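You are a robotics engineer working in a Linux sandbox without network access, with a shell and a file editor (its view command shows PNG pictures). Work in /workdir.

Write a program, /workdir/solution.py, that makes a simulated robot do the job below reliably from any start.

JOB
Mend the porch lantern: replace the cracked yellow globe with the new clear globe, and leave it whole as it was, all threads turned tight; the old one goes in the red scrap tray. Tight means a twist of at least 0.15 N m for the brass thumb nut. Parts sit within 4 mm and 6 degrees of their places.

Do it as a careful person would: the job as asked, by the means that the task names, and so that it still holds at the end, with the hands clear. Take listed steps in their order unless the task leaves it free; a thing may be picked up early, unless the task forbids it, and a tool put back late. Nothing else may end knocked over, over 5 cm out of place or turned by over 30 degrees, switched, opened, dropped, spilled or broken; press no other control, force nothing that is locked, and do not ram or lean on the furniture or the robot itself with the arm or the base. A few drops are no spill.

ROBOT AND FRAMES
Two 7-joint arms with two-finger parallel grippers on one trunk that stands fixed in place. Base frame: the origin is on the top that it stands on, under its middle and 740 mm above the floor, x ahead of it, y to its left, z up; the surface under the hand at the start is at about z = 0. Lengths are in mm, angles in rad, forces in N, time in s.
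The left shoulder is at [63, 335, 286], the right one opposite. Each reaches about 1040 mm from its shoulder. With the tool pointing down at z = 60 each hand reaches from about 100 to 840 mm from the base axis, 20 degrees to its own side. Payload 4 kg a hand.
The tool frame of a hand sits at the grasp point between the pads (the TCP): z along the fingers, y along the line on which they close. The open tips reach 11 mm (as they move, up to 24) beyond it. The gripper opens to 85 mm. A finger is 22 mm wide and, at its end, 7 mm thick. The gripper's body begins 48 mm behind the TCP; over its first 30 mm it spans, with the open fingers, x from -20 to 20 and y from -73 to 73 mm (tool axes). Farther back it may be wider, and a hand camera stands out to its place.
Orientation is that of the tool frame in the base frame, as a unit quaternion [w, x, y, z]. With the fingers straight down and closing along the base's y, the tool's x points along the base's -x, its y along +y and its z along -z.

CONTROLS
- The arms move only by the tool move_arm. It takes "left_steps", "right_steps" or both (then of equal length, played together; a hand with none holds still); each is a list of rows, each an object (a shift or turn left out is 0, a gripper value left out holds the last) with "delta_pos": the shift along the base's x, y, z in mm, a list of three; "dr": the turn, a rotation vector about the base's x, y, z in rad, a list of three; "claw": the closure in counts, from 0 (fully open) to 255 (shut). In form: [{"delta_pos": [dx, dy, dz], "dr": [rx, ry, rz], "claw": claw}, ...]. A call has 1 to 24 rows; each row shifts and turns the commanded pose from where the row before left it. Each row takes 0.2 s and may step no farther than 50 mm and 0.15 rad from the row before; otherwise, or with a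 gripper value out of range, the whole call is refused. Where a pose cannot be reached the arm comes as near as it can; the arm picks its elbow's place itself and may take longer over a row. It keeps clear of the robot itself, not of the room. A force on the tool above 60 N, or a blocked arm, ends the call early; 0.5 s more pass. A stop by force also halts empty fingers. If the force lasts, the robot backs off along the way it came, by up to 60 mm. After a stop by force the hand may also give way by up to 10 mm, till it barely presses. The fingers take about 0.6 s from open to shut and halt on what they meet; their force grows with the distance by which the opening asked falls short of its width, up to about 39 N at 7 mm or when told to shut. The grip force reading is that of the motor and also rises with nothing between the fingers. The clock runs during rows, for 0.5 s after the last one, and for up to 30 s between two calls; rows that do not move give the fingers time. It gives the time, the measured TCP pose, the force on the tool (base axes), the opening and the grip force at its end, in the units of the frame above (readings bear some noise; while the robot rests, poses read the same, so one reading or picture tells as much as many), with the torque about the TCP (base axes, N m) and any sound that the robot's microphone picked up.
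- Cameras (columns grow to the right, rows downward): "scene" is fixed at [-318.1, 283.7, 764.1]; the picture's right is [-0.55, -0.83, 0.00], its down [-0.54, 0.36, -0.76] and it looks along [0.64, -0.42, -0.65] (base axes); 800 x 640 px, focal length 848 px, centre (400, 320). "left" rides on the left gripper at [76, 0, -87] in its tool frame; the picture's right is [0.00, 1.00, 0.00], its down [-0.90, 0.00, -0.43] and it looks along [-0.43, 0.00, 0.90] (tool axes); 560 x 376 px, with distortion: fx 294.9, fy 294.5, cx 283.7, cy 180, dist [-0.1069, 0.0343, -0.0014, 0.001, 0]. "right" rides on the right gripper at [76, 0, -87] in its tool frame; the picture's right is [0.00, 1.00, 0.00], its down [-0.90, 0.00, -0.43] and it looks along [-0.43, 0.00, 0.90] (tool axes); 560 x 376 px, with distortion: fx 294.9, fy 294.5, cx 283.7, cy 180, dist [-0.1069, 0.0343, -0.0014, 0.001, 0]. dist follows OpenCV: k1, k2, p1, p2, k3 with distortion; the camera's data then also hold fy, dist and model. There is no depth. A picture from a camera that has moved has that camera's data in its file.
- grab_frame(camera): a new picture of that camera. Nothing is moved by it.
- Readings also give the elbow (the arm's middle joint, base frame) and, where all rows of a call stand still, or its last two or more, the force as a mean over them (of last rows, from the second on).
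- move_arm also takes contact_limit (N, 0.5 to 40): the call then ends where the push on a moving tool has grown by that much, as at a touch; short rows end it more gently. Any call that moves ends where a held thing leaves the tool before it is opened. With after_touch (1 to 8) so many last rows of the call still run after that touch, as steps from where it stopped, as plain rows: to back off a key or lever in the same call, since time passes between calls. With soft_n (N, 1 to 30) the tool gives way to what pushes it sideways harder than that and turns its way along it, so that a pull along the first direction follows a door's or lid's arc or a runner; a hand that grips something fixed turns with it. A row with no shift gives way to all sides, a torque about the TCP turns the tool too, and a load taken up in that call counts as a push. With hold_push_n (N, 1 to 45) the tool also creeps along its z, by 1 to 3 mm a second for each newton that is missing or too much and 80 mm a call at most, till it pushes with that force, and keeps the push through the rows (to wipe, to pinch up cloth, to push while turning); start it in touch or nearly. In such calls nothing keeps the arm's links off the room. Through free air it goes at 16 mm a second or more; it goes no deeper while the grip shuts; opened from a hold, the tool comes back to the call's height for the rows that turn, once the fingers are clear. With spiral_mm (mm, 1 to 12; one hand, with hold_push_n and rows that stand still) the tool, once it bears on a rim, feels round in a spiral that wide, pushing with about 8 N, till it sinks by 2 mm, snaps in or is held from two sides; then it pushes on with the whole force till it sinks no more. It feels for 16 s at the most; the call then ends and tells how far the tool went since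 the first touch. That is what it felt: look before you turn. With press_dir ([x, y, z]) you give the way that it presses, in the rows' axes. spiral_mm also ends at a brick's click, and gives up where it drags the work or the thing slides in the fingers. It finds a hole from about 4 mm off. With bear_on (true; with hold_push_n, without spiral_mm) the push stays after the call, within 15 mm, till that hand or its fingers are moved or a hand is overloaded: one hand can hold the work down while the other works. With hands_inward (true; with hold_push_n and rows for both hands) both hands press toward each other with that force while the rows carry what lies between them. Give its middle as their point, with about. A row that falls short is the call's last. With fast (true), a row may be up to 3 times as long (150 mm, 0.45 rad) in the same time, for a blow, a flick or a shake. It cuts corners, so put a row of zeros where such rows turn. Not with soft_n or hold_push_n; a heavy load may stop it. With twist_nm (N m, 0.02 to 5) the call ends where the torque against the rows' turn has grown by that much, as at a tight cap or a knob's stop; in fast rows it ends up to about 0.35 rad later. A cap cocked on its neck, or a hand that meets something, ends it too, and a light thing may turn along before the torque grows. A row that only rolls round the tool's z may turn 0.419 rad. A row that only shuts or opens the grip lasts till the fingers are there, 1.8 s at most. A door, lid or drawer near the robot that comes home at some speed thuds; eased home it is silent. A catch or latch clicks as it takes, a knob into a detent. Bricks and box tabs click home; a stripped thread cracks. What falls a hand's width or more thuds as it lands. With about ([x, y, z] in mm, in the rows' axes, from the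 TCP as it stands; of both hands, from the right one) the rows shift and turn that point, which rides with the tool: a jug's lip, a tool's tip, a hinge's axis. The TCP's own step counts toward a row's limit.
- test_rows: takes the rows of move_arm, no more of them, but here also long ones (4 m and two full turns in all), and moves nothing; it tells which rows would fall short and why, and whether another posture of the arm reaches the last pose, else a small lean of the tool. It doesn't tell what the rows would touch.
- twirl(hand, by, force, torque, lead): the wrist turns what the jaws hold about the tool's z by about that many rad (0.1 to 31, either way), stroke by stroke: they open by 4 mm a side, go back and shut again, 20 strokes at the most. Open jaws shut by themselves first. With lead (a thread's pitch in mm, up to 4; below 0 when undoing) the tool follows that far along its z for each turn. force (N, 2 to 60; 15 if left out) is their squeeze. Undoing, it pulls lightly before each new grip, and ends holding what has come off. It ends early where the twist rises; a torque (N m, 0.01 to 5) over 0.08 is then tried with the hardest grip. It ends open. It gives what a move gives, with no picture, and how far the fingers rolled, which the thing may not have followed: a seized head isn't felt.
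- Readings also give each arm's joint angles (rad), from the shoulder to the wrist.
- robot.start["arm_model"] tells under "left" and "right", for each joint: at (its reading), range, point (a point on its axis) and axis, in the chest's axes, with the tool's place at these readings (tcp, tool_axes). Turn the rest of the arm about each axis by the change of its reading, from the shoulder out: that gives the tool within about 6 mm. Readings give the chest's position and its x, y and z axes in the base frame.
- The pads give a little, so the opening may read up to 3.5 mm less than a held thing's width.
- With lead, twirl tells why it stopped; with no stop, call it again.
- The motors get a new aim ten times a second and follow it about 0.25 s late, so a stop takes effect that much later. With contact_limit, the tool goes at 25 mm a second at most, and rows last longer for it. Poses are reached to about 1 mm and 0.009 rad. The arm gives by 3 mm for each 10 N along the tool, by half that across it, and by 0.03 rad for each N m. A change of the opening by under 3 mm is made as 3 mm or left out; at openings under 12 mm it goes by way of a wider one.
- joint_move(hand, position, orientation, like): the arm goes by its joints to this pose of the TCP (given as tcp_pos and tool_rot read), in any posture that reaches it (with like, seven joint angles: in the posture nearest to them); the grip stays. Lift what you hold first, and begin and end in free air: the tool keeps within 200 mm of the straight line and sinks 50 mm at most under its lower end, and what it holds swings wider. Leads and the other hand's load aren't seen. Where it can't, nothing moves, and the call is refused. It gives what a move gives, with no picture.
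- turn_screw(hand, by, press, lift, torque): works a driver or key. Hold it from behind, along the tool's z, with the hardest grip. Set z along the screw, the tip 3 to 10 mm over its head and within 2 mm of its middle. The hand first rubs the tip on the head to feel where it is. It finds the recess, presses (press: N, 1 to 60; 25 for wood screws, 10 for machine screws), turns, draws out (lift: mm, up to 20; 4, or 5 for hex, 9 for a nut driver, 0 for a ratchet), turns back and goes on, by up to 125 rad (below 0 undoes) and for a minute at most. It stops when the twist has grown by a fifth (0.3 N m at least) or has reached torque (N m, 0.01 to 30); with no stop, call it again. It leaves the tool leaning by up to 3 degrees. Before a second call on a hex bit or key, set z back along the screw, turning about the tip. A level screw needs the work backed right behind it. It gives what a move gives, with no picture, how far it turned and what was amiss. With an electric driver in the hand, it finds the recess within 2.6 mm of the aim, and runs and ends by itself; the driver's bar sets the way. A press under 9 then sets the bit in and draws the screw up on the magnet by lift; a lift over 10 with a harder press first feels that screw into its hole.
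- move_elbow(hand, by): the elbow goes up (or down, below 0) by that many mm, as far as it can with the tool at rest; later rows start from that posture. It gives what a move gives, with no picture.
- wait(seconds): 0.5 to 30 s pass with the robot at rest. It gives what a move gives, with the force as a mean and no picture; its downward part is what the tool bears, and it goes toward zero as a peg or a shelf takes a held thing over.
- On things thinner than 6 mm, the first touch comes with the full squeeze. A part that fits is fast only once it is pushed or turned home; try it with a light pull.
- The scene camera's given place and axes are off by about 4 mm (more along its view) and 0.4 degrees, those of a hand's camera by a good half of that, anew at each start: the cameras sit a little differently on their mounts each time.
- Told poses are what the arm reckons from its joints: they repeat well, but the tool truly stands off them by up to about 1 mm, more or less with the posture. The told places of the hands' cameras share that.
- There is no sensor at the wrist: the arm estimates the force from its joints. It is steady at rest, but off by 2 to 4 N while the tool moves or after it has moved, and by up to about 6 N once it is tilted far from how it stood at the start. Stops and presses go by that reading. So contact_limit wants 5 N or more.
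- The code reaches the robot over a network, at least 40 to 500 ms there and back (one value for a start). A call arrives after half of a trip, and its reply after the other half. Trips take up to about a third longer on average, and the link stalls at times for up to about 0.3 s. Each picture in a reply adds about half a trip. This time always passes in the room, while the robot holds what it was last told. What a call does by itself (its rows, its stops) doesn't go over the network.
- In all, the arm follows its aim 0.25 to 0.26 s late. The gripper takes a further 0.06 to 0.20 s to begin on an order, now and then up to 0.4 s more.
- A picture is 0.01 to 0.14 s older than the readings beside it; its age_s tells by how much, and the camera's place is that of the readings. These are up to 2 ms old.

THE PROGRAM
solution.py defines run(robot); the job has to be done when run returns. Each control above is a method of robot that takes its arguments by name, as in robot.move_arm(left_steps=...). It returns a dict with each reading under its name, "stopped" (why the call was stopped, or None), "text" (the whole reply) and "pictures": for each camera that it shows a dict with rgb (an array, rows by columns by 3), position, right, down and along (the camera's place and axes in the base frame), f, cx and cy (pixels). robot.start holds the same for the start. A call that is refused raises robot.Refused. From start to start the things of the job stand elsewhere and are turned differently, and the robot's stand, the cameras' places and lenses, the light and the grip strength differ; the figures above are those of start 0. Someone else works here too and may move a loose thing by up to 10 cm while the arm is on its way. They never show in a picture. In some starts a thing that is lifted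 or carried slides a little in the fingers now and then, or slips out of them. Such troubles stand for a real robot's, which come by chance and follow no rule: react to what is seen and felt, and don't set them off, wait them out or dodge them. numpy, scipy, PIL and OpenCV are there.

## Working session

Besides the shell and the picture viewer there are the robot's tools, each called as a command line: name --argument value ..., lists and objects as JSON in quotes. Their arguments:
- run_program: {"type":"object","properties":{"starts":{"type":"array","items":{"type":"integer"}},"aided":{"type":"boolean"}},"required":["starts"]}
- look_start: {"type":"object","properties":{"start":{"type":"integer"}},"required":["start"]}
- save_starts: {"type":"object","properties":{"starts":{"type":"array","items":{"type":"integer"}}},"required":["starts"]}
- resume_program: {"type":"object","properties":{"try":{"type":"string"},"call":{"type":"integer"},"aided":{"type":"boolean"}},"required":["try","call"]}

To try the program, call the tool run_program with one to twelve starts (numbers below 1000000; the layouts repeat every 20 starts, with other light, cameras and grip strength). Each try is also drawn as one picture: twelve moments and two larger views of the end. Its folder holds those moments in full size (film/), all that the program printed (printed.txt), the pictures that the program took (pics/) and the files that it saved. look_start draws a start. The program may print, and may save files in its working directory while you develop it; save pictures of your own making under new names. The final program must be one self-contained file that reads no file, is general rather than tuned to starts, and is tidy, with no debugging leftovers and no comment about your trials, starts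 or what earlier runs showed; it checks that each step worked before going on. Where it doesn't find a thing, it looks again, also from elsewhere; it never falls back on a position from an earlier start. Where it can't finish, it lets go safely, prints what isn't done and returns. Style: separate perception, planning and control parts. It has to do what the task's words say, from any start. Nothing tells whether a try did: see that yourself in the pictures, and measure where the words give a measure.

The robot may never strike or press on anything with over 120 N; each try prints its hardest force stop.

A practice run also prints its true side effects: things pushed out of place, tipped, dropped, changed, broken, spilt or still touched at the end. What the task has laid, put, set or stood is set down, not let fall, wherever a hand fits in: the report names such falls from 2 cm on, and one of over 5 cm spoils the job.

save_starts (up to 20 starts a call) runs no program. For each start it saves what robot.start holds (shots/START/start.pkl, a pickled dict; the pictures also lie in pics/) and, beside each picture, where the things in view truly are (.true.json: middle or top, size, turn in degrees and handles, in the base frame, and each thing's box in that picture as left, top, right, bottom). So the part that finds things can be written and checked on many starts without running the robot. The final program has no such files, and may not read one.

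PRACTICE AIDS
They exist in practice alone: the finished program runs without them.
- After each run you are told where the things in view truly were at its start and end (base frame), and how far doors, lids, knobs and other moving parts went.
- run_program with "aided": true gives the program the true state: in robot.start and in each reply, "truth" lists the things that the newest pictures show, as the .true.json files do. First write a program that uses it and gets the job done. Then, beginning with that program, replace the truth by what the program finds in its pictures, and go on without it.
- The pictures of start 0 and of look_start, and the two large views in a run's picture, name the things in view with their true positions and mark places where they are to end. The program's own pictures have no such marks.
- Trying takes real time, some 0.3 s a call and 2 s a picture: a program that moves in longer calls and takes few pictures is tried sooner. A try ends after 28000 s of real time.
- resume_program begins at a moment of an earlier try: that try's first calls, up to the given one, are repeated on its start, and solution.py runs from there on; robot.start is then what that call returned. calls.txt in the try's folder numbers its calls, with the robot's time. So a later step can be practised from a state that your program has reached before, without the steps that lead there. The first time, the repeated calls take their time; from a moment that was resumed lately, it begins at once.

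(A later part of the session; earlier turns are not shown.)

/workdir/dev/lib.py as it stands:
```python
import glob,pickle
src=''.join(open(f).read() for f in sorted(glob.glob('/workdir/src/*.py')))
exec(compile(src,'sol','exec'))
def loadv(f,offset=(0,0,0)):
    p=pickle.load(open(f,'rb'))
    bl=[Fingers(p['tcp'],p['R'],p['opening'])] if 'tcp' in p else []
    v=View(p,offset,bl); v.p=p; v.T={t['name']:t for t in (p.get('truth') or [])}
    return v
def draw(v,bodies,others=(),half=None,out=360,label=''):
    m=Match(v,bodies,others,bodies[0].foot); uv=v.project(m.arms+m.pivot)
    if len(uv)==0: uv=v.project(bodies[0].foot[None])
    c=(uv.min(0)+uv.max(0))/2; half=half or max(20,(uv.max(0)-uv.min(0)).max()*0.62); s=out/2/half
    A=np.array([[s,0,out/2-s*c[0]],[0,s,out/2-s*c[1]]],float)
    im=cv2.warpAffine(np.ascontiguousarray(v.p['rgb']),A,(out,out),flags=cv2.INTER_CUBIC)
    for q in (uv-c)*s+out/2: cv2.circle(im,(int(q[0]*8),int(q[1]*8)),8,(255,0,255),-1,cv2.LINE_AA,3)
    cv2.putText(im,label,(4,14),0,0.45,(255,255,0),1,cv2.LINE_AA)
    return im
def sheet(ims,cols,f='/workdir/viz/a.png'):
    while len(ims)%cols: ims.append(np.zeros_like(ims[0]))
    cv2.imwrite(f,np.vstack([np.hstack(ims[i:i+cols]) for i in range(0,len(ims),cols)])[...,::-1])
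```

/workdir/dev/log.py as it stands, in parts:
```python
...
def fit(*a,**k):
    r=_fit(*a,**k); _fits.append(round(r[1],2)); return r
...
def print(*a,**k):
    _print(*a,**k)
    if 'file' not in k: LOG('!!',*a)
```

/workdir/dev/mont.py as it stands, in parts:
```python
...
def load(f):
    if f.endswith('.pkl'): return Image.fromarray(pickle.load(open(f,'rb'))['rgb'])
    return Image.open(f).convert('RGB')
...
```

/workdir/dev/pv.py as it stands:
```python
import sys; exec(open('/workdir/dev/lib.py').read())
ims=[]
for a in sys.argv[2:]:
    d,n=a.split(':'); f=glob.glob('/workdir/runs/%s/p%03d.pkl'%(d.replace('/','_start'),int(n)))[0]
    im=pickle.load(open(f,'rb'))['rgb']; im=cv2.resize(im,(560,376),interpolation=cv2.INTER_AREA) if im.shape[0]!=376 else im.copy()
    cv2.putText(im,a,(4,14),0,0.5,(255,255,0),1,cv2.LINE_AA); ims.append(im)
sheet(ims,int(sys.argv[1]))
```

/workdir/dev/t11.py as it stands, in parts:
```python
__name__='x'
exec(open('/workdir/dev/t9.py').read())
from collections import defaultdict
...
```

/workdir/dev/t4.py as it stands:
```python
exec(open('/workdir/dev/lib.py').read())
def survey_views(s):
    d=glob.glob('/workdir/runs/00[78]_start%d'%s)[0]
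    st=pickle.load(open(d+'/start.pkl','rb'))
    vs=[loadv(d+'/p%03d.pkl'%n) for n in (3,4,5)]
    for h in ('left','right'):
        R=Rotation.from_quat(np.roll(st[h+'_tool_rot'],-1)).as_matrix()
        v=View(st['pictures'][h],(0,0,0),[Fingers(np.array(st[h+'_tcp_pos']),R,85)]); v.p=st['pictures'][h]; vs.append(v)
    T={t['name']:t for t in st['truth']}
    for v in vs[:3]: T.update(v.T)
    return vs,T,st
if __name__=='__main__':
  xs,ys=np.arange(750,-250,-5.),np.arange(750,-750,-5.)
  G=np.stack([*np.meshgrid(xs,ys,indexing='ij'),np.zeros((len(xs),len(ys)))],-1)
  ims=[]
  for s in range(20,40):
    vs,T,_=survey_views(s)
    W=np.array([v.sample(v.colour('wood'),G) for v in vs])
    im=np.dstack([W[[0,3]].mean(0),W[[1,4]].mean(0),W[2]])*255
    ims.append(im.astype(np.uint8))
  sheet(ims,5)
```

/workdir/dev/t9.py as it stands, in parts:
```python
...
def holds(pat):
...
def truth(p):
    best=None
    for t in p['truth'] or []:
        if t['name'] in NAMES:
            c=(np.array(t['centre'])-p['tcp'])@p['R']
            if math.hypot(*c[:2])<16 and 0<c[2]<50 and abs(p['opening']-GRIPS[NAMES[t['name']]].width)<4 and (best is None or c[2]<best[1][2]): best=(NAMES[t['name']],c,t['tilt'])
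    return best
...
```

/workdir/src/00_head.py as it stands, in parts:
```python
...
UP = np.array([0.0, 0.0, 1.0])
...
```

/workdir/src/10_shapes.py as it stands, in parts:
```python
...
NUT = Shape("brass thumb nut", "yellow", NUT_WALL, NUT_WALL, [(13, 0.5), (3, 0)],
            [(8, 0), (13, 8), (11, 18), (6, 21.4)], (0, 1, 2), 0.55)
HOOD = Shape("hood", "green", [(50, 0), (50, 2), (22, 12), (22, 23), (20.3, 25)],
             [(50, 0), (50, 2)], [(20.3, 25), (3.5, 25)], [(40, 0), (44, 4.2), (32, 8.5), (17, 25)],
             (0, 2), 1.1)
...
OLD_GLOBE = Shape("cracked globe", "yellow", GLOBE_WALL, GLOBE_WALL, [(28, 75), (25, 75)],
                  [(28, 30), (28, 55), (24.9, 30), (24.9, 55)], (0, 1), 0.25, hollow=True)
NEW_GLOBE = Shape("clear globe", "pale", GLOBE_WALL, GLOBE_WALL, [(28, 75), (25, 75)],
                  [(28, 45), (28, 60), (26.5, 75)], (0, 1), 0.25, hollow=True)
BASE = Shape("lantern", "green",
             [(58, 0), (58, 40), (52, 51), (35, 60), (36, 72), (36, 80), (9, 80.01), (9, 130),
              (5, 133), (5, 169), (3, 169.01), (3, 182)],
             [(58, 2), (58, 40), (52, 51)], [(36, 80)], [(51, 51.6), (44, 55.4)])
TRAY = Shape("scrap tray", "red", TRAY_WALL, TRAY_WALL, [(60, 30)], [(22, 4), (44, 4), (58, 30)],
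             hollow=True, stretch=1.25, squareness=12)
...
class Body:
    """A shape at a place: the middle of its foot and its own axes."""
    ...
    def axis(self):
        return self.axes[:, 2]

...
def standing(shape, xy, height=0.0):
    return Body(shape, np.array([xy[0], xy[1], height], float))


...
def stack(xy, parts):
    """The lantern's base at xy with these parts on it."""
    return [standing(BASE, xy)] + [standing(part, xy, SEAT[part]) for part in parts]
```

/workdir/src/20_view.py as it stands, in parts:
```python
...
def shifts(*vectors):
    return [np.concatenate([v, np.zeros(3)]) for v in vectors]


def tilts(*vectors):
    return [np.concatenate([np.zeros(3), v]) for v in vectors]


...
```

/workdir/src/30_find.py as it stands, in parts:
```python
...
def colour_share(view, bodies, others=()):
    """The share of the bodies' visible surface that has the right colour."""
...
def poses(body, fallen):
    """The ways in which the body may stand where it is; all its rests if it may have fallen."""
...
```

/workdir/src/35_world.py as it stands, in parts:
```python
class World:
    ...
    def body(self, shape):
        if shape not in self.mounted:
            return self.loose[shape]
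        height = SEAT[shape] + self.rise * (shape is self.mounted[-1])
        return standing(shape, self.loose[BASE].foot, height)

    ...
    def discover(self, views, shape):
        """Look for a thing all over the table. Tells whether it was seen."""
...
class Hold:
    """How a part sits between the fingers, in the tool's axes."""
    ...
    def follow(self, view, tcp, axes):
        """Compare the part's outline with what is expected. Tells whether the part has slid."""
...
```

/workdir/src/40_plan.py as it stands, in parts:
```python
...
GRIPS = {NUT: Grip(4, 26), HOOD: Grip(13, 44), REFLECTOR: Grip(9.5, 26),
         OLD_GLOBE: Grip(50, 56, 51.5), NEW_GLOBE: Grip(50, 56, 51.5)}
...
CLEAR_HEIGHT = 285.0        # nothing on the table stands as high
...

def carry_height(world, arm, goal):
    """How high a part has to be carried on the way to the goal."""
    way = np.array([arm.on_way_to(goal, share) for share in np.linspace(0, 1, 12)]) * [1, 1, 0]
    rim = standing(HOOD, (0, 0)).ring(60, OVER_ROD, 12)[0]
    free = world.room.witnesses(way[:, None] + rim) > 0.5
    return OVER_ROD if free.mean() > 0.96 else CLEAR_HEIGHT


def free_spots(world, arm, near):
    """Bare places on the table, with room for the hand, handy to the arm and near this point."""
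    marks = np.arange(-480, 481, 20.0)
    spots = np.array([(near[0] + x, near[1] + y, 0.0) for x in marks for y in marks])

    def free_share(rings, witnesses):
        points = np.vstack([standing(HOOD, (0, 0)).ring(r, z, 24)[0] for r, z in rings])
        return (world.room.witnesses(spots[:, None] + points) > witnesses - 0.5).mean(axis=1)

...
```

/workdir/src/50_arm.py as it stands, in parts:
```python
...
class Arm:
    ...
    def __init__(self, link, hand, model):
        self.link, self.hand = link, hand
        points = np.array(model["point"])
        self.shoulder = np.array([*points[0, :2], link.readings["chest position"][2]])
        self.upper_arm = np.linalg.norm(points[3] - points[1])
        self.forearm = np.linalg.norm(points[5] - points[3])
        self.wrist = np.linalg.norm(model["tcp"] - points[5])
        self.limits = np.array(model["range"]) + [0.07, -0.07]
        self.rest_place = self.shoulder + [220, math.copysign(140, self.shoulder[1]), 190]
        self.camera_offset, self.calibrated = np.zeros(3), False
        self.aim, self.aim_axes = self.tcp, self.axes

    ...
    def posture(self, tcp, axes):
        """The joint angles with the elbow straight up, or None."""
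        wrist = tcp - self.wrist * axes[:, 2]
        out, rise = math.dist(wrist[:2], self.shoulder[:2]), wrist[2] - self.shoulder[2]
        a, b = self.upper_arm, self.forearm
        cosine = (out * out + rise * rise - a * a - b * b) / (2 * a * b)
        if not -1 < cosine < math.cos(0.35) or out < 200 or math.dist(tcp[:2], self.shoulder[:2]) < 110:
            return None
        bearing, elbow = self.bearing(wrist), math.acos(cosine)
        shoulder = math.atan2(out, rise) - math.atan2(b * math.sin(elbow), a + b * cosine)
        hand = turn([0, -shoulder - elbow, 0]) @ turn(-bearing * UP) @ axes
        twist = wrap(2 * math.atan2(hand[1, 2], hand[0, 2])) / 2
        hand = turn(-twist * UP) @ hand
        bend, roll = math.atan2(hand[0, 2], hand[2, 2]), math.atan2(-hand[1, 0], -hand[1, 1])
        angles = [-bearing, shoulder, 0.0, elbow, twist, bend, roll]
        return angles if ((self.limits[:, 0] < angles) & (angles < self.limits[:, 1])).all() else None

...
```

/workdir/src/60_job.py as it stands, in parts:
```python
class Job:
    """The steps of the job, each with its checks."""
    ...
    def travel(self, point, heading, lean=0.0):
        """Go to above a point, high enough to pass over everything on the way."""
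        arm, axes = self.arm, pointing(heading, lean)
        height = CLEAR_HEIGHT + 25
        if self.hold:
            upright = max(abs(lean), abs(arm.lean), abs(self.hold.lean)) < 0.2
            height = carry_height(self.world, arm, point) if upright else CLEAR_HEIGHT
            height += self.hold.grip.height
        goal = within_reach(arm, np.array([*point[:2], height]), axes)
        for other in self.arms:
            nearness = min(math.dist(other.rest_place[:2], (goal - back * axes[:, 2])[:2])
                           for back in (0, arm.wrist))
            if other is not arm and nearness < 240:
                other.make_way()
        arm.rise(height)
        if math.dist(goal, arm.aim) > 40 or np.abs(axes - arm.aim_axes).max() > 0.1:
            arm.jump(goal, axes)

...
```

```bash
cd /workdir && cat > /tmp/a.py <<'E'
import pickle,numpy as np
np.set_printoptions(suppress=True,precision=3,linewidth=200)
st=pickle.load(open('/workdir/runs/007_start20/start.pkl','rb'))
for h in ('left','right'):
    m=st['arm_model'][h]; print(h,np.array(m['at']),st[h+'_joint angles'],st[h+'_tcp_pos']); print(np.hstack([m['point'],m['axis']])); print(m['tcp'],m['tool_axes'])
E
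python3 /tmp/a.py; grep -n -A22 "def posture" src_v1/50_arm.py
```

```text
left [ 0.525  0.115 -0.093  1.348  0.011  1.68   2.524] [0.525, 0.115, -0.093, 1.347, 0.01, 1.679, 2.524] [355.0, 124.9, 428.4]
[[  60.     330.    -128.3      0.       0.      -1.   ]
 [  62.7    334.7      0.       0.501    0.865    0.   ]
 [  86.8    328.1    209.       0.099   -0.058    0.993]
 [ 104.     310.8    418.1      0.579    0.815   -0.011]
 [ 269.3    185.8    440.7      0.811   -0.575    0.108]
 [ 355.2    124.8    452.1      0.578    0.816    0.   ]
 [ 355.     124.7    284.7     -0.       0.      -1.   ]]
[355.0, 124.7, 142.6] [[-1.0, -0.0007, 0.0004], [-0.0007, 1.0, 0.0003], [-0.0004, 0.0004, -1.0]]
right [ 0.551  0.053 -0.004  1.4    0.     1.688  2.588] [0.552, 0.052, -0.003, 1.4, 0.0, 1.688, 2.588] [343.8, -152.7, 433.3]
[[  60.    -330.    -128.3      0.       0.       1.   ]
 [  62.8   -334.6      0.      -0.523    0.852    0.   ]
 [  75.7   -334.2    210.1     -0.045   -0.028   -0.999]
 [  81.8   -322.9    420.2     -0.527    0.85     0.   ]
 [ 254.4   -208.5    444.7     -0.844   -0.523   -0.118]
 [ 343.7   -153.     457.2     -0.527    0.85     0.   ]
 [ 343.7   -152.8    289.7     -0.      -0.       1.   ]]
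[343.7, -152.8, 147.7] [[-1.0, -0.0007, -0.0001], [-0.0007, 1.0, 0.0002], [0.0001, 0.0002, -1.0]]
62:    def posture(self, tcp, heading):
63-        """The joint angles with the elbow straight up and the fingers down, or None."""
64-        out = math.dist(tcp[:2], self.shoulder[:2])
65-        rise = tcp[2] + self.wrist - self.shoulder[2]
66-        a, b = self.upper_arm, self.forearm
67-        cosine = (out * out + rise * rise - a * a - b * b) / (2 * a * b)
68-        if not math.cos(2.51) < cosine < math.cos(0.35) or out < 200:
69-            return None
70-        elbow = math.acos(cosine)
71-        lean = math.atan2(out, rise) - math.atan2(b * math.sin(elbow), a + b * cosine)
72-        bearing = self.bearing(tcp)
73-        roll = wrap(heading - bearing)
74-        if abs(roll) > 2.9 or math.pi - lean - elbow > 2.0:
75-            return None
76-        return [self.sense * bearing, lean, 0, elbow, 0, math.pi - lean - elbow, self.sense * roll]
77-
78-    def look(self):
79-        picture = self.link.call("grab_frame", camera=self.hand)["pictures"][self.hand]
80-        return View(picture, self.camera_offset, [Fingers(self.tcp, self.axes, self.opening)])
81-
82-    def holds(self, width):
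83-        return width - 4 < self.opening < width + 2
84-
```

View /workdir/viz/a.png

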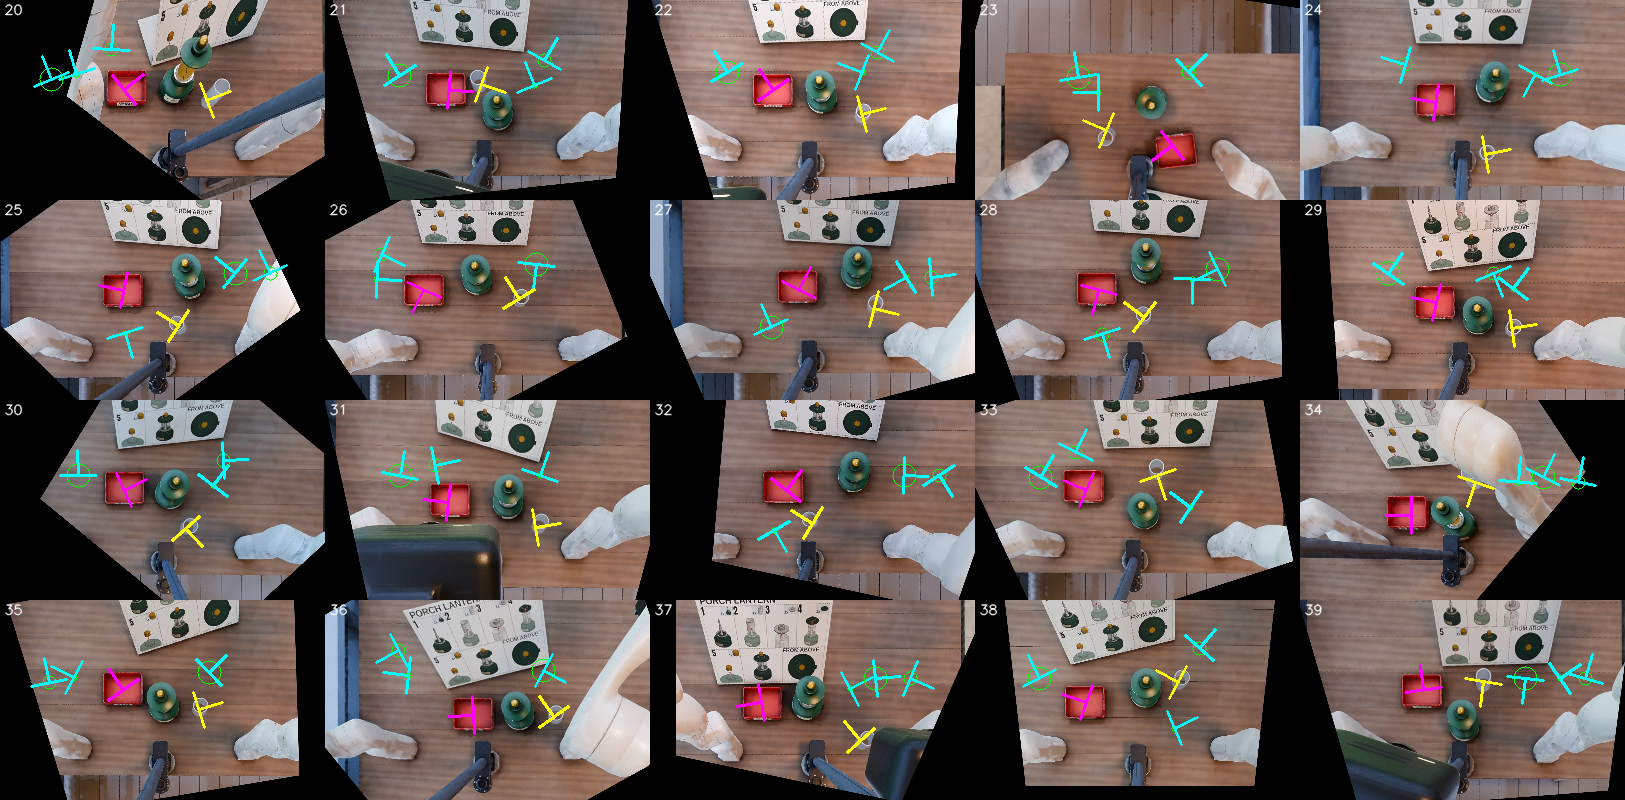

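```bash
cd /workdir && python3 - <<'E'
s=open('src/50_arm.py').read()
s=s.replace("""        self.limits = np.array(model["range"]) + [0.07, -0.07]
""","""        self.limits = np.array(model["range"]) + [0.07, -0.07]
        self.sense = -round(model["axis"][0][2])    # the arms are mirror images
""")
s=s.replace("""        angles = [-bearing, shoulder, 0.0, elbow, twist, bend, roll]
""","""        angles = [-self.sense * bearing, shoulder, 0, elbow, self.sense * twist, bend, self.sense * roll]
""")
open('src/50_arm.py','w').write(s)
E
python3 dev/t12.py | grep -v "^ *\[" ; sed -i 's/out+=.H.\*(carry_height(w,A,S\[0\].tcp)>OVER_ROD)/way=np.array([A.on_way_to(S[0].tcp,k) for k in np.linspace(0,1,12)])*[1,1,0]; out+="(%.0f)"%(100*(w.room.witnesses(way[:,None]+standing(HOOD,(0,0)).ring(60,OVER_ROD,12)[0])>0.5).mean())/' dev/t8.py; python3 dev/t8.py; python3 - <<'E'
import json,glob
for s in range(20):
    f=glob.glob('/workdir/shots/%d/**/*scene*.true.json'%s,recursive=True)[0]
    T=json.load(open(f)); T=T if isinstance(T,list) else T.get('things',T)
    print(s,[(t['name'],t.get('top') or t.get('centre'),t.get('size')) for t in T if 'leaf' in t['name']])
E
```

```text
left [ 60.  330.  285.8] 420.8141038510948 314.4096690625147 309.50008077543373
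self [355.12 124.43 428.75] [355.  124.9 428.4] 0.0013283435291887016
1166 [1.57 0.  ]
aloft [570.  440.  785.8] [-0.21 -0.16  0.    1.28  0.    0.62 -0.  ] rest [-0.57 -0.1   0.    1.41  0.    1.83 -0.68]
right [  60.  -330.   285.8] 420.7920270157219 314.367014809124 309.50006462034867
self [ 343.57 -152.58  433.83] [ 343.8 -152.7  433.3] 0.0013281915362365795
1179 [1.64 0.  ]
aloft [ 570.  -440.   785.8] [-0.21 -0.16  0.    1.28  0.    0.62 -0.  ] rest [-0.57 -0.1   0.    1.41 -0.    1.83 -0.68]
20  l3>0(97) l1>0(95) l1>0(87) l0>1(95) l0>0(99) l0>1(87) l0>1(95) l0>3(97) 6.9s
21  l2>0(99) l2>0(92) l2>0(99) l1>1(79) l1>0(98) r0>3(99) l0>2(92) l0>2(99) 5.1s
22  l1>0(97) l0>0(94) l0>0(98) l0>1(90) l0>0(99) r0>0(99) l0>0(94) r0>3(98) 4.9s
23  l0>0(99) l0>0(99) l0>0(99) l0>6(80) r0>0(97) r0>0(99) l0>0(99) l0>0(99) 5.8s
24  r1>0(92) r1>0(94) r0>0(93) r0>0(92) l0>0(93) l0>0(89) r0>1(94) r0>1(92) 7.6s
25  r2>0(93) r2>0(90) r1>0(94) r1>1(97) r1>1(94) r0>1(94) r0>2(90) r0>2(93) 4.7s
26  l4>0(88) l2>0(94) l2>0(79) r2>1(99) r0>2(99) l0>2(79) r0>2(92) l0>4(88) 7.3s
27  r4>0(86) r4>0(88) r3>0(92) r4>0(82) l1>3(72) r0>3(92) r0>4(88) r0>4(86) 7.1s
28  r5>0(91) r4>0(87) r3>0(94) r2>1(97) r0>3(99) r0>3(94) r0>4(87) r0>5(91) 7.5s
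29  l4>1(97) l3>0(97) l2>4(94) l2>1(78) l0>2(83) l4>3(94) l0>3(97) l1>3(97) 7.5s
30  l2>0(99) l0>0(94) l0>1(99) l0>1(90) l2>0(97) r1>1(99) l0>0(94) l0>1(99) 7.5s
31  l1>1(96) l1>0(99) l1>1(98) r1>0(94) l1>1(89) l0>1(98) l0>1(99) l1>1(96) 7.4s
32  r0>0(92) r2>0(92) r2>1(93) r2>0(91) r0>2(88) r1>2(93) r0>2(92) r0>0(92) 7.5s
33  l0>0(99) l1>0(99) l1>0(94) r0>1(80) r3>0(99) l0>1(94) l0>1(99) l0>0(99) 7.3s
34  r7>0(87) r3>0(92) r3>1(94) r2>1(74) r3>3(87) r0>3(94) r0>3(92) r0>6(87) 7.1s
35  l3>0(96) l2>1(100) l1>0(99) l1>2(78) l0>1(98) l0>1(99) r1>3(100) l0>3(96) 4.8s
36  l4>0(80) l4>3(90) l2>0(74) l2>1(88) l2>1(81) l0>2(74) l2>4(90) l0>4(80) 6.2s
37  r4>0(97) r5>0(99) r4>0(99) r4>5(79) l3>4(92) r0>4(99) r0>5(99) r0>4(97) 6.6s
38  l2>0(94) l1>0(80) l1>0(95) r0>0(96) r0>0(89) r0>2(97) l0>1(80) l0>2(94) 6.0s
39  r6>0(88) r4>5(88) r2>2(85) r4>1(72) r4>4(93) r2>3(85) r4>6(88) r0>6(88) 6.5s
0 [('lantern leaflet', [545.0, -124.0, 133.0], [420.0, 193.0, 265.0])]
1 [('lantern leaflet', [564.0, 45.0, 133.0], [420.0, 193.0, 265.0])]
2 [('lantern leaflet', [592.0, 4.0, 133.0], [420.0, 193.0, 265.0])]
3 []
4 [('lantern leaflet', [563.0, -28.0, 133.0], [420.0, 193.0, 265.0])]
5 [('lantern leaflet', [574.0, -19.0, 133.0], [420.0, 193.0, 265.0])]
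6 [('lantern leaflet', [575.0, 54.0, 133.0], [420.0, 193.0, 265.0])]
7 [('lantern leaflet', [563.0, -107.0, 133.0], [420.0, 193.0, 265.0])]
8 [('lantern leaflet', [613.0, -47.0, 133.0], [420.0, 193.0, 265.0])]
9 [('lantern leaflet', [491.0, -60.0, 133.0], [420.0, 193.0, 265.0])]
10 [('lantern leaflet', [568.0, -16.0, 133.0], [420.0, 193.0, 265.0])]
11 [('lantern leaflet', [550.0, -20.0, 133.0], [420.0, 193.0, 265.0])]
12 [('lantern leaflet', [595.0, -64.0, 133.0], [420.0, 193.0, 265.0])]
13 [('lantern leaflet', [547.0, -78.0, 133.0], [420.0, 193.0, 265.0])]
14 [('lantern leaflet', [484.0, 94.0, 133.0], [420.0, 193.0, 265.0])]
15 [('lantern leaflet', [588.0, -70.0, 133.0], [420.0, 193.0, 265.0])]
16 [('lantern leaflet', [441.0, -17.0, 133.0], [420.0, 193.0, 265.0])]
17 [('lantern leaflet', [422.0, 177.0, 133.0], [420.0, 193.0, 265.0])]
18 [('lantern leaflet', [534.0, 82.0, 133.0], [420.0, 193.0, 265.0])]
19 [('lantern leaflet', [500.0, -129.0, 133.0], [420.0, 193.0, 265.0])]
```

```bash
cd /workdir && python3 - <<'E'
import re
s=open('src/40_plan.py').read()
a=s.index('def carry_height'); b=s.index('def free_spots')
s=s[:a]+s[b:]
open('src/40_plan.py','w').write(s)
s=open('src/60_job.py').read()
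old=s[s.index("        height = CLEAR_HEIGHT + 25\n        if self.hold:"):s.index("        goal = within_reach")]
s=s.replace(old,"        height = CLEAR_HEIGHT + (self.hold.grip.height if self.hold else 25)\n")
open('src/60_job.py','w').write(s)
E
sed -i '/way=np.array/d' dev/t8.py
cat > dev/t13.py <<'E'
__name__='x'
exec(open('/workdir/dev/t9.py').read())
from collections import defaultdict
R=defaultdict(list)
for h in holds('009*'):
    H=None
    for i,(f,l) in enumerate(h):
        p=pickle.load(open(f,'rb')); t=truth(p)
        if t is None: continue
        v=loadv(f,p['offset']); S=t[0]; tcp,A=p['tcp'],p['R']
        if H is None: H=Hold(Body(S,tcp+A[:,2]*h[0][1][2]),GRIPS[S],tcp,A)
        if i==0: continue
        slid=H.follow(v,tcp,A); e=H.part.middle-t[1]
        R[S.name].append((f[18:].replace('_start','').replace('.pkl',''),slid,e,math.degrees(H.lean),t[2]))
np.set_printoptions(suppress=True,linewidth=200,precision=1)
for k,v in R.items():
    a=np.array([x[2] for x in v]); print(k,len(v),'slid',sum(x[1] for x in v),'mean',a.mean(0),'std',a.std(0))
    for x in v:
        if x[1] or np.abs(x[2]).max()>2: print('   ',x[0],x[1],x[2],'%.1f'%x[3],x[4])
E
python3 dev/t13.py
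```

```text
brass thumb nut 20 slid 0 mean [ 0.3 -0.1 -0. ] std [1.1 0.4 0.5]
    start44/p050 False [ 2.8 -0.9 -0.3] -0.1 0
    start44/p060 False [ 2.9 -0.6  0.1] -0.1 0
hood 11 slid 1 mean [-0.2  0.1  0.3] std [0.9 0.4 0.4]
    start12/p244 True [0.8 0.5 0.1] 0.4 0
    start6/p223 False [-2.1  0.4 -0.3] 0.1 0
reflector 10 slid 2 mean [-0.3  0.2  0.1] std [0.8 0.4 0.5]
    start12/p221 True [1.  0.2 0.6] -0.0 1
    start47/p092 True [-1.2  0.2 -0.3] 0.4 0
cracked globe 6 slid 0 mean [0.5 0.2 0.3] std [0.7 0.6 0.4]
clear globe 5 slid 1 mean [-0.1  0.3 -0.4] std [1.1 0.3 0.3]
    start43/p148 True [-0.5  0.6 -0.8] 0.0 0
```

```bash
cd /workdir && cat > dev/t6.py <<'E'
__name__='x'
exec(open('/workdir/dev/t4.py').read())
import time,sys,types
_search=search; last=[]
def search(*a,**k):
    r=_search(*a,**k); last[:]=[round(x,2) for _,x in r[:3]]; return r
for s in range(20,40):
    vs,T,st=survey_views(s); t0=time.time(); out=[]; w=Job(types.SimpleNamespace(start=st)).world
    for name,S in (('lantern hood',BASE),('scrap',TRAY),('clear globe',NEW_GLOBE)):
        ok=w.discover(vs[:3],S); c=np.array((T[name].get('centre') or T[name]['top'])[:2])
        out.append('%s e%s %s'%(name[-4:],(w.body(S).foot[:2]-c).round().astype(int) if ok else None,last))
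    print(s,' | '.join(out),'%.1fs'%(time.time()-t0),flush=True)
E
python3 dev/t6.py
```

```text
20 hood e[-5 -2] [0.66, 0.26, 0.25] | crap e[-10  -2] [0.7] | lobe e[-4 -2] [0.78, 0.48, 0.46] 14.7s
21 hood e[-2  9] [0.64, 0.2, 0.18] | crap e[-4  6] [0.73] | lobe e[-3 10] [0.74, 0.53, 0.47] 14.7s
22 hood e[ 1 -8] [0.64, 0.19, 0.18] | crap e[-8 -3] [0.73] | lobe e[-7  3] [0.77, 0.4, 0.34] 14.9s
23 hood e[-2  4] [0.61, 0.26, 0.22] | crap e[-11  -7] [0.73] | lobe e[-5 -2] [0.74, 0.49, 0.4] 14.7s
24 hood e[7 2] [0.63, 0.21, 0.21] | crap e[ 4 -1] [0.73] | lobe e[ 7 -1] [0.76, 0.51, 0.5] 15.2s
25 hood e[-5  0] [0.64, 0.25, 0.2] | crap e[-9 -3] [0.75] | lobe e[-6 -2] [0.77, 0.44, 0.4] 14.6s
26 hood e[-4 -2] [0.62, 0.22, 0.22] | crap e[-4 -5] [0.76] | lobe e[-4  0] [0.77, 0.5, 0.44] 14.4s
27 hood e[10  2] [0.62, 0.27, 0.21] | crap e[ 7 -1] [0.75] | lobe e[10  2] [0.76, 0.5, 0.41] 14.9s
28 hood e[-2  5] [0.52, 0.26, 0.22] | crap e[-3  2] [0.76] | lobe e[-2  6] [0.76, 0.46, 0.43] 15.9s
29 hood e[-3  1] [0.64, 0.21, 0.21] | crap e[-4 -1] [0.75] | lobe e[-3  1] [0.78, 0.54, 0.38] 15.1s
30 hood e[ 3 -9] [0.64, 0.2, 0.2] | crap e[ 2 -2] [0.76] | lobe e[ 3 -2] [0.78, 0.52, 0.46] 15.9s
31 hood e[ 3 -9] [0.64, 0.18, 0.17] | crap e[  1 -11] [0.73] | lobe e[ 3 -8] [0.79, 0.43, 0.37] 15.4s
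32 hood e[10  6] [0.63, 0.22, 0.22] | crap e[ 7 10] [0.78] | lobe e[8 7] [0.79, 0.45, 0.44] 15.0s
33 hood e[4 3] [0.65, 0.24, 0.22] | crap e[9 7] [0.77] | lobe e[10  6] [0.79, 0.51, 0.5] 16.7s
34 hood e[2 2] [0.64, 0.16, 0.15] | crap e[2 2] [0.75] | lobe e[2 6] [0.66, 0.51, 0.44] 15.3s
35 hood e[1 0] [0.66, 0.23, 0.21] | crap e[-1 -3] [0.76] | lobe e[0 1] [0.77, 0.55, 0.5] 16.2s
36 hood e[ 0 -2] [0.66, 0.21, 0.16] | crap e[-3 -6] [0.73] | lobe e[ 1 -2] [0.79, 0.46, 0.45] 14.3s
37 hood e[-7 -3] [0.64, 0.22, 0.18] | crap e[-9 -4] [0.76] | lobe e[1 5] [0.65, 0.45, 0.44] 12.9s
38 hood e[ 1 -1] [0.63, 0.19, 0.17] | crap e[-4  2] [0.76] | lobe e[ 1 -2] [0.77, 0.45, 0.42] 14.8s
39 hood e[1 4] [0.62, 0.22, 0.22] | crap e[-12   1] [0.76] | lobe e[-12   3] [0.79, 0.52, 0.49] 15.8s
```

```bash
cd /workdir && cat > dev/t14.py <<'E'
__name__='x'
exec(open('/workdir/dev/t9.py').read())
import types,time
ims=[]
for d,S,name in (('009_start47',NEW_GLOBE,'clear globe'),('009_start54',NUT,'brass thumb nut')):
    for f in sorted(glob.glob('/workdir/runs/%s/p*.pkl'%d)):
        p=pickle.load(open(f,'rb')); T={t['name']:t for t in p['truth'] or []}
        if name not in T or T[name]['tilt']<40 or T[name]['centre'][2]>60: continue
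        v=loadv(f,p.get('offset',(0,0,0))); c=np.array(T[name]['centre'],float); t0=time.time()
        others=stack(T['lantern base']['centre'],[]) if 'lantern base' in T else []
        r=search([v],[standing(S,c+[30,-20,0])],160,others,True)
        if not r: print(f[-20:],'none'); continue
        b=r[0][0][0]; print(f[-20:],'dist %d'%math.dist(v.eye,c),'e',(b.middle-c).round(1),'Q',b.quarters,'yaw %.0f'%math.degrees(math.atan2(b.axis[1],b.axis[0])),'true',T[name]['yaw'],T[name]['tilt'],[round(s,2) for _,s in r[:3]],'%.1fs'%(time.time()-t0),flush=True)
        if len(ims)<40: ims.append(draw(v,[b],others,out=200,label=f[-15:-4]))
sheet(ims,8)
E
python3 dev/t14.py
```

```text
009_start47/p146.pkl none
009_start47/p148.pkl none
009_start47/p151.pkl dist 1126 e [ 3.7 -2.6  0. ] Q 1 yaw -28 true 62.0 90 [0.82, 0.59, 0.56] 11.0s
009_start47/p152.pkl none
009_start47/p153.pkl dist 575 e [-0.2  0.1  0. ] Q 1 yaw 151 true 62.0 90 [0.79, 0.42, 0.19] 6.5s
009_start47/p155.pkl dist 389 e [108.3  60.9   0. ] Q 1 yaw -105 true 62.0 90 [0.56, 0.55] 4.1s
009_start47/p157.pkl dist 402 e [1.2 0.9 0. ] Q 1 yaw -28 true 62.0 90 [0.82] 1.8s
009_start47/p159.pkl none
009_start47/p161.pkl none
009_start47/p165.pkl dist 388 e [-0.4  0.2  0. ] Q 1 yaw 151 true 62.0 90 [0.82, 0.51, 0.16] 6.3s
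009_start47/p167.pkl dist 367 e [-0.4  0.8  0. ] Q 1 yaw 152 true 62.0 90 [0.8, 0.04] 3.9s
009_start47/p171.pkl none
009_start47/p173.pkl none
009_start47/p176.pkl dist 1126 e [ 3.7 -2.6  0. ] Q 1 yaw -28 true 62.0 90 [0.81, 0.59, 0.55] 10.4s
009_start47/p177.pkl none
009_start47/p178.pkl dist 575 e [-0.2 -0.3  0. ] Q 1 yaw 152 true 62.0 90 [0.8, 0.49, 0.2] 6.4s
```

View /workdir/viz/a.png

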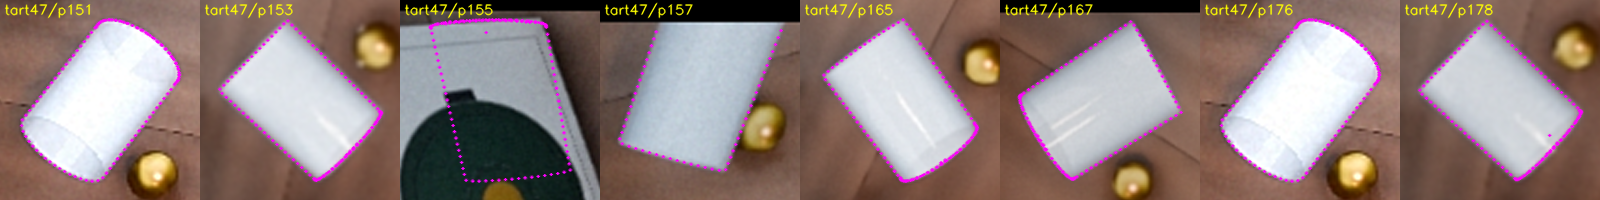

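```bash
cd /workdir && grep -n "nut\[" runs/009_start54/log.txt | cut -c1-160 | head -20
```

```text
3:#3 Ps base[143,-5,91]/-87/0 new[319,-53,38]/82/0 hood[142,-2,161]/-87/0 nut[142,-2,184]/-87/0
51:#43 Pl base[142,-5,91]/-87/0 nut[142,-2,190]/-168/0
54:#45 Pl nut[142,-1,198]/-168/0
61:#51 Pl nut[150,-95,12]/57/174
```

```bash
cd /workdir && python3 - <<'E'
import pickle,glob
for f in sorted(glob.glob('runs/009_start54/p*.pkl')):
    p=pickle.load(open(f,'rb')); T={t['name']:t for t in p['truth'] or []}
    if 'brass thumb nut' in T: print(f[-8:],T['brass thumb nut'])
E
```

```text
p003.pkl {'name': 'brass thumb nut', 'centre': [142.0, -2.0, 184.0], 'size': [26.0, 26.0, 22.0], 'yaw': -87.0, 'tilt': 0, 'foot_top_z': [173.0, 195.0]}
p004.pkl {'name': 'brass thumb nut', 'centre': [142.0, -2.0, 184.0], 'size': [26.0, 26.0, 22.0], 'yaw': -87.0, 'tilt': 0, 'foot_top_z': [173.0, 195.0]}
p005.pkl {'name': 'brass thumb nut', 'centre': [142.0, -2.0, 184.0], 'size': [26.0, 26.0, 22.0], 'yaw': -87.0, 'tilt': 0, 'foot_top_z': [173.0, 195.0]}
p007.pkl {'name': 'brass thumb nut', 'centre': [142.0, -2.0, 184.0], 'size': [26.0, 26.0, 22.0], 'yaw': -87.0, 'tilt': 0, 'foot_top_z': [173.0, 195.0]}
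p009.pkl {'name': 'brass thumb nut', 'centre': [142.0, -2.0, 184.0], 'size': [26.0, 26.0, 22.0], 'yaw': -87.0, 'tilt': 0, 'foot_top_z': [173.0, 195.0]}
p010.pkl {'name': 'brass thumb nut', 'centre': [142.0, -2.0, 184.0], 'size': [26.0, 26.0, 22.0], 'yaw': -87.0, 'tilt': 0, 'foot_top_z': [173.0, 195.0]}
p012.pkl {'name': 'brass thumb nut', 'centre': [142.0, -2.0, 184.0], 'size': [26.0, 26.0, 22.0], 'yaw': -87.0, 'tilt': 0, 'foot_top_z': [173.0, 195.0]}
p015.pkl {'name': 'brass thumb nut', 'centre': [142.0, -2.0, 184.0], 'size': [26.0, 26.0, 22.0], 'yaw': -87.0, 'tilt': 0, 'foot_top_z': [173.0, 195.0]}
p017.pkl {'name': 'brass thumb nut', 'centre': [142.0, -2.0, 184.0], 'size': [26.0, 26.0, 22.0], 'yaw': -87.0, 'tilt': 0, 'foot_top_z': [173.0, 195.0]}
p043.pkl {'name': 'brass thumb nut', 'centre': [142.0, -2.0, 190.0], 'size': [26.0, 26.0, 22.0], 'yaw': -168.0, 'tilt': 0, 'foot_top_z': [179.0, 201.0]}
p045.pkl {'name': 'brass thumb nut', 'centre': [142.0, -1.0, 198.0], 'size': [26.0, 26.0, 22.0], 'yaw': -168.0, 'tilt': 0, 'foot_top_z': [187.0, 209.0]}
```

```bash
cd /workdir && python3 - <<'E'
import pickle,glob
for n in (51,263,265):
    p=pickle.load(open('runs/009_start54/p%03d.pkl'%n,'rb')); print(n,p.get('tcp'),[(t['name'],t.get('centre'),t.get('tilt')) for t in p['truth']])
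E
sed -n 56,66p runs/009_start54/log.txt | cut -c1-200; python3 dev/pv.py 3 009/54:51 009/54:263 009/54:265
```

```text
51 [142.   -0.6 309.6] []
263 [ 148.  -103.6  309.5] []
265 [155.  -92.8  91.9] []
#47 176s lm [142.4,-0.6,312.9] h1.37 F[-0,-2,1] T-0.05 o25.6/32 q-0.4,-2.8  
#48 183s lj [179.7,-157.7,316.8] h-0.96 F[-1,0,1] T-0.07 o0.0/26 q-0.1,-0.4  heard: thud; stopped the held thing left the tool
!! Trying again: the left hand did not get to [ 182. -181.  312.].
#49 184s lm [179.7,-157.6,316.7] h-0.96 F[-1,0,1] T-0.07 o45.6/0 q-0.1,-0.4  
#50 186s lj [142.0,-0.6,309.6] h-1.33 F[-1,0,1] T0.01 o45.6/0 q-0.0,0.0  
#51 Pl nut[150,-95,12]/57/174
  see lantern [142.3,-1.9,0.0] 0.64 (0.66)
#52 187s lm [142.6,-2.1,250.1] h-1.33 F[0,-1,2] T0.01 o60.9/0 q-0.0,-0.0  
#53 Pl 
  see lantern [142.5,-1.4,0.0] 0.63 (0.66)
#54 Pl 
```

View /workdir/viz/a.png

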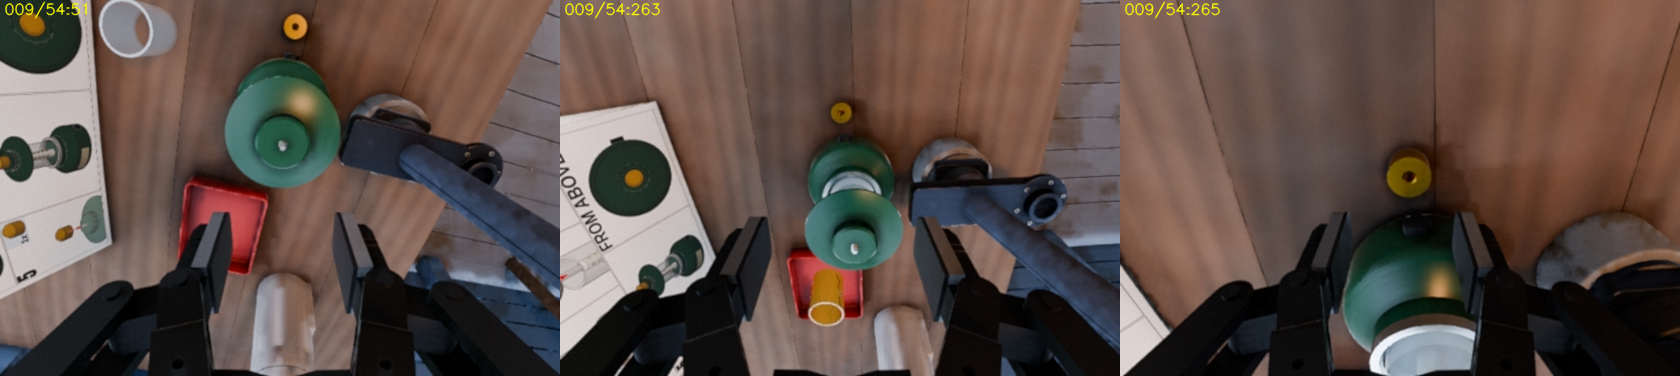

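```bash
cd /workdir && cat > dev/t14.py <<'E'
__name__='x'
exec(open('/workdir/dev/t9.py').read())
ims=[]
c=np.array([150,-95,12.])
for n in (51,263,265):
    f='/workdir/runs/009_start54/p%03d.pkl'%n; p=pickle.load(open(f,'rb')); v=loadv(f,p['offset']); others=stack((142.5,-1.5),[OLD_GLOBE,HOOD])
    row=[]
    for b in poses(standing(NUT,c+[3,-2,0]),True):
        (s,),r=fit(v,[b],shifts([12,0,0],[0,12,0])+(tilts(UP*0.45) if b.quarters==1 else []),others,shiny=True); row.append((b.quarters,round(r,2),round(colour_share(v,[s],others),2)))
        if b.quarters!=1: ims.append(draw(v,[s],others,out=240,label='%d Q%d %.2f'%(n,b.quarters,r)))
    print(n,row)
    r=search([v],[standing(NUT,c+[30,-20,0])],160,others,True); b=r[0][0][0]; print((b.middle-c).round(1),b.quarters,[round(s,2) for _,s in r])
    ims.append(draw(v,[b],others,out=240,label='best Q%d'%b.quarters))
# upright nuts taken as possibly fallen
k=0
for f in sorted(glob.glob('/workdir/runs/009_start4[13]/p*.pkl'))+sorted(glob.glob('/workdir/runs/009_start12/p*.pkl')):
    p=pickle.load(open(f,'rb')); T={t['name']:t for t in p['truth'] or []}; t=T.get('brass thumb nut')
    if not t or t['centre'][2]>13 or 'tcp' not in p or math.dist(p['tcp'][:2],t['centre'][:2])>30: continue
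    v=loadv(f,p['offset']); row=[]
    for b in poses(standing(NUT,t['centre']),True):
        (s,),r=fit(v,[b],shifts([12,0,0],[0,12,0])+(tilts(UP*0.45) if b.quarters==1 else []),(),shiny=True); row.append((b.quarters,round(r,2)))
        if b.quarters==0: ims.append(draw(v,[s],(),out=240,label='up %.2f'%r))
    print(f[-20:],int(p['tcp'][2]),[max(r for q,r in row if q==k) for k in range(3)])
sheet(ims,6)
E
python3 dev/t14.py
```

```text
51 [(0, 0.45, 0.92), (1, 0.36, 0.78), (1, 0.38, 0.72), (1, 0.47, 0.93), (1, 0.48, 0.95), (1, 0.51, 0.83), (1, 0.53, 0.77), (1, 0.47, 0.9), (1, 0.46, 0.78), (2, 0.4, 0.9)]
[-26.6  26.5   1.5] 1 [0.55]
263 [(0, 0.45, 0.94), (1, 0.31, 0.79), (1, 0.45, 0.83), (1, 0.47, 0.8), (1, 0.53, 0.82), (1, 0.46, 0.97), (1, 0.46, 1.0), (1, 0.46, 1.0), (1, 0.38, 0.75), (2, 0.37, 0.95)]
[4.9 0.3 1.5] 1 [0.5]
265 [(0, 0.41, 0.92), (1, 0.3, 0.81), (1, 0.31, 0.79), (1, 0.33, 0.79), (1, 0.45, 0.75), (1, 0.45, 0.76), (1, 0.52, 1.0), (1, 0.52, 1.0), (1, 0.5, 0.99), (2, 0.4, 0.99)]
[-25.5  25.3   1.5] 1 [0.42, 0.35]
009_start41/p057.pkl 88 [0.69, 0.69, 0.64]
009_start41/p200.pkl 310 [0.72, 0.68, 0.69]
009_start41/p202.pkl 92 [0.68, 0.67, 0.63]
009_start41/p207.pkl 27 [0.68, 0.67, 0.39]
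009_start43/p056.pkl 92 [0.79, 0.68, 0.64]
009_start43/p206.pkl 309 [0.64, 0.64, 0.64]
009_start43/p208.pkl 92 [0.79, 0.68, 0.63]
009_start43/p212.pkl 26 [0.71, 0.75, 0.46]
009_start43/p228.pkl 92 [0.79, 0.73, 0.65]
009_start43/p232.pkl 309 [0.58, 0.6, 0.59]
009_start43/p234.pkl 92 [0.73, 0.67, 0.63]
009_start43/p238.pkl 27 [0.69, 0.73, 0.44]
009_start43/p259.pkl 309 [0.55, 0.59, 0.55]
009_start43/p261.pkl 92 [0.71, 0.68, 0.63]
009_start43/p265.pkl 27 [0.73, 0.75, 0.45]
009_start43/p281.pkl 93 [0.74, 0.69, 0.66]
009_start43/p285.pkl 310 [0.55, 0.61, 0.58]
009_start43/p287.pkl 92 [0.71, 0.67, 0.64]
009_start43/p291.pkl 27 [0.72, 0.75, 0.44]
009_start12/p056.pkl 93 [0.73, 0.67, 0.61]
009_start12/p259.pkl 310 [0.65, 0.62, 0.64]
009_start12/p261.pkl 92 [0.66, 0.63, 0.59]
009_start12/p265.pkl 27 [0.69, 0.61, 0.42]
009_start12/p281.pkl 92 [0.7, 0.61, 0.62]
009_start12/p285.pkl 309 [0.62, 0.62, 0.63]
009_start12/p287.pkl 92 [0.7, 0.61, 0.61]
009_start12/p292.pkl 27 [0.73, 0.6, 0.39]
```

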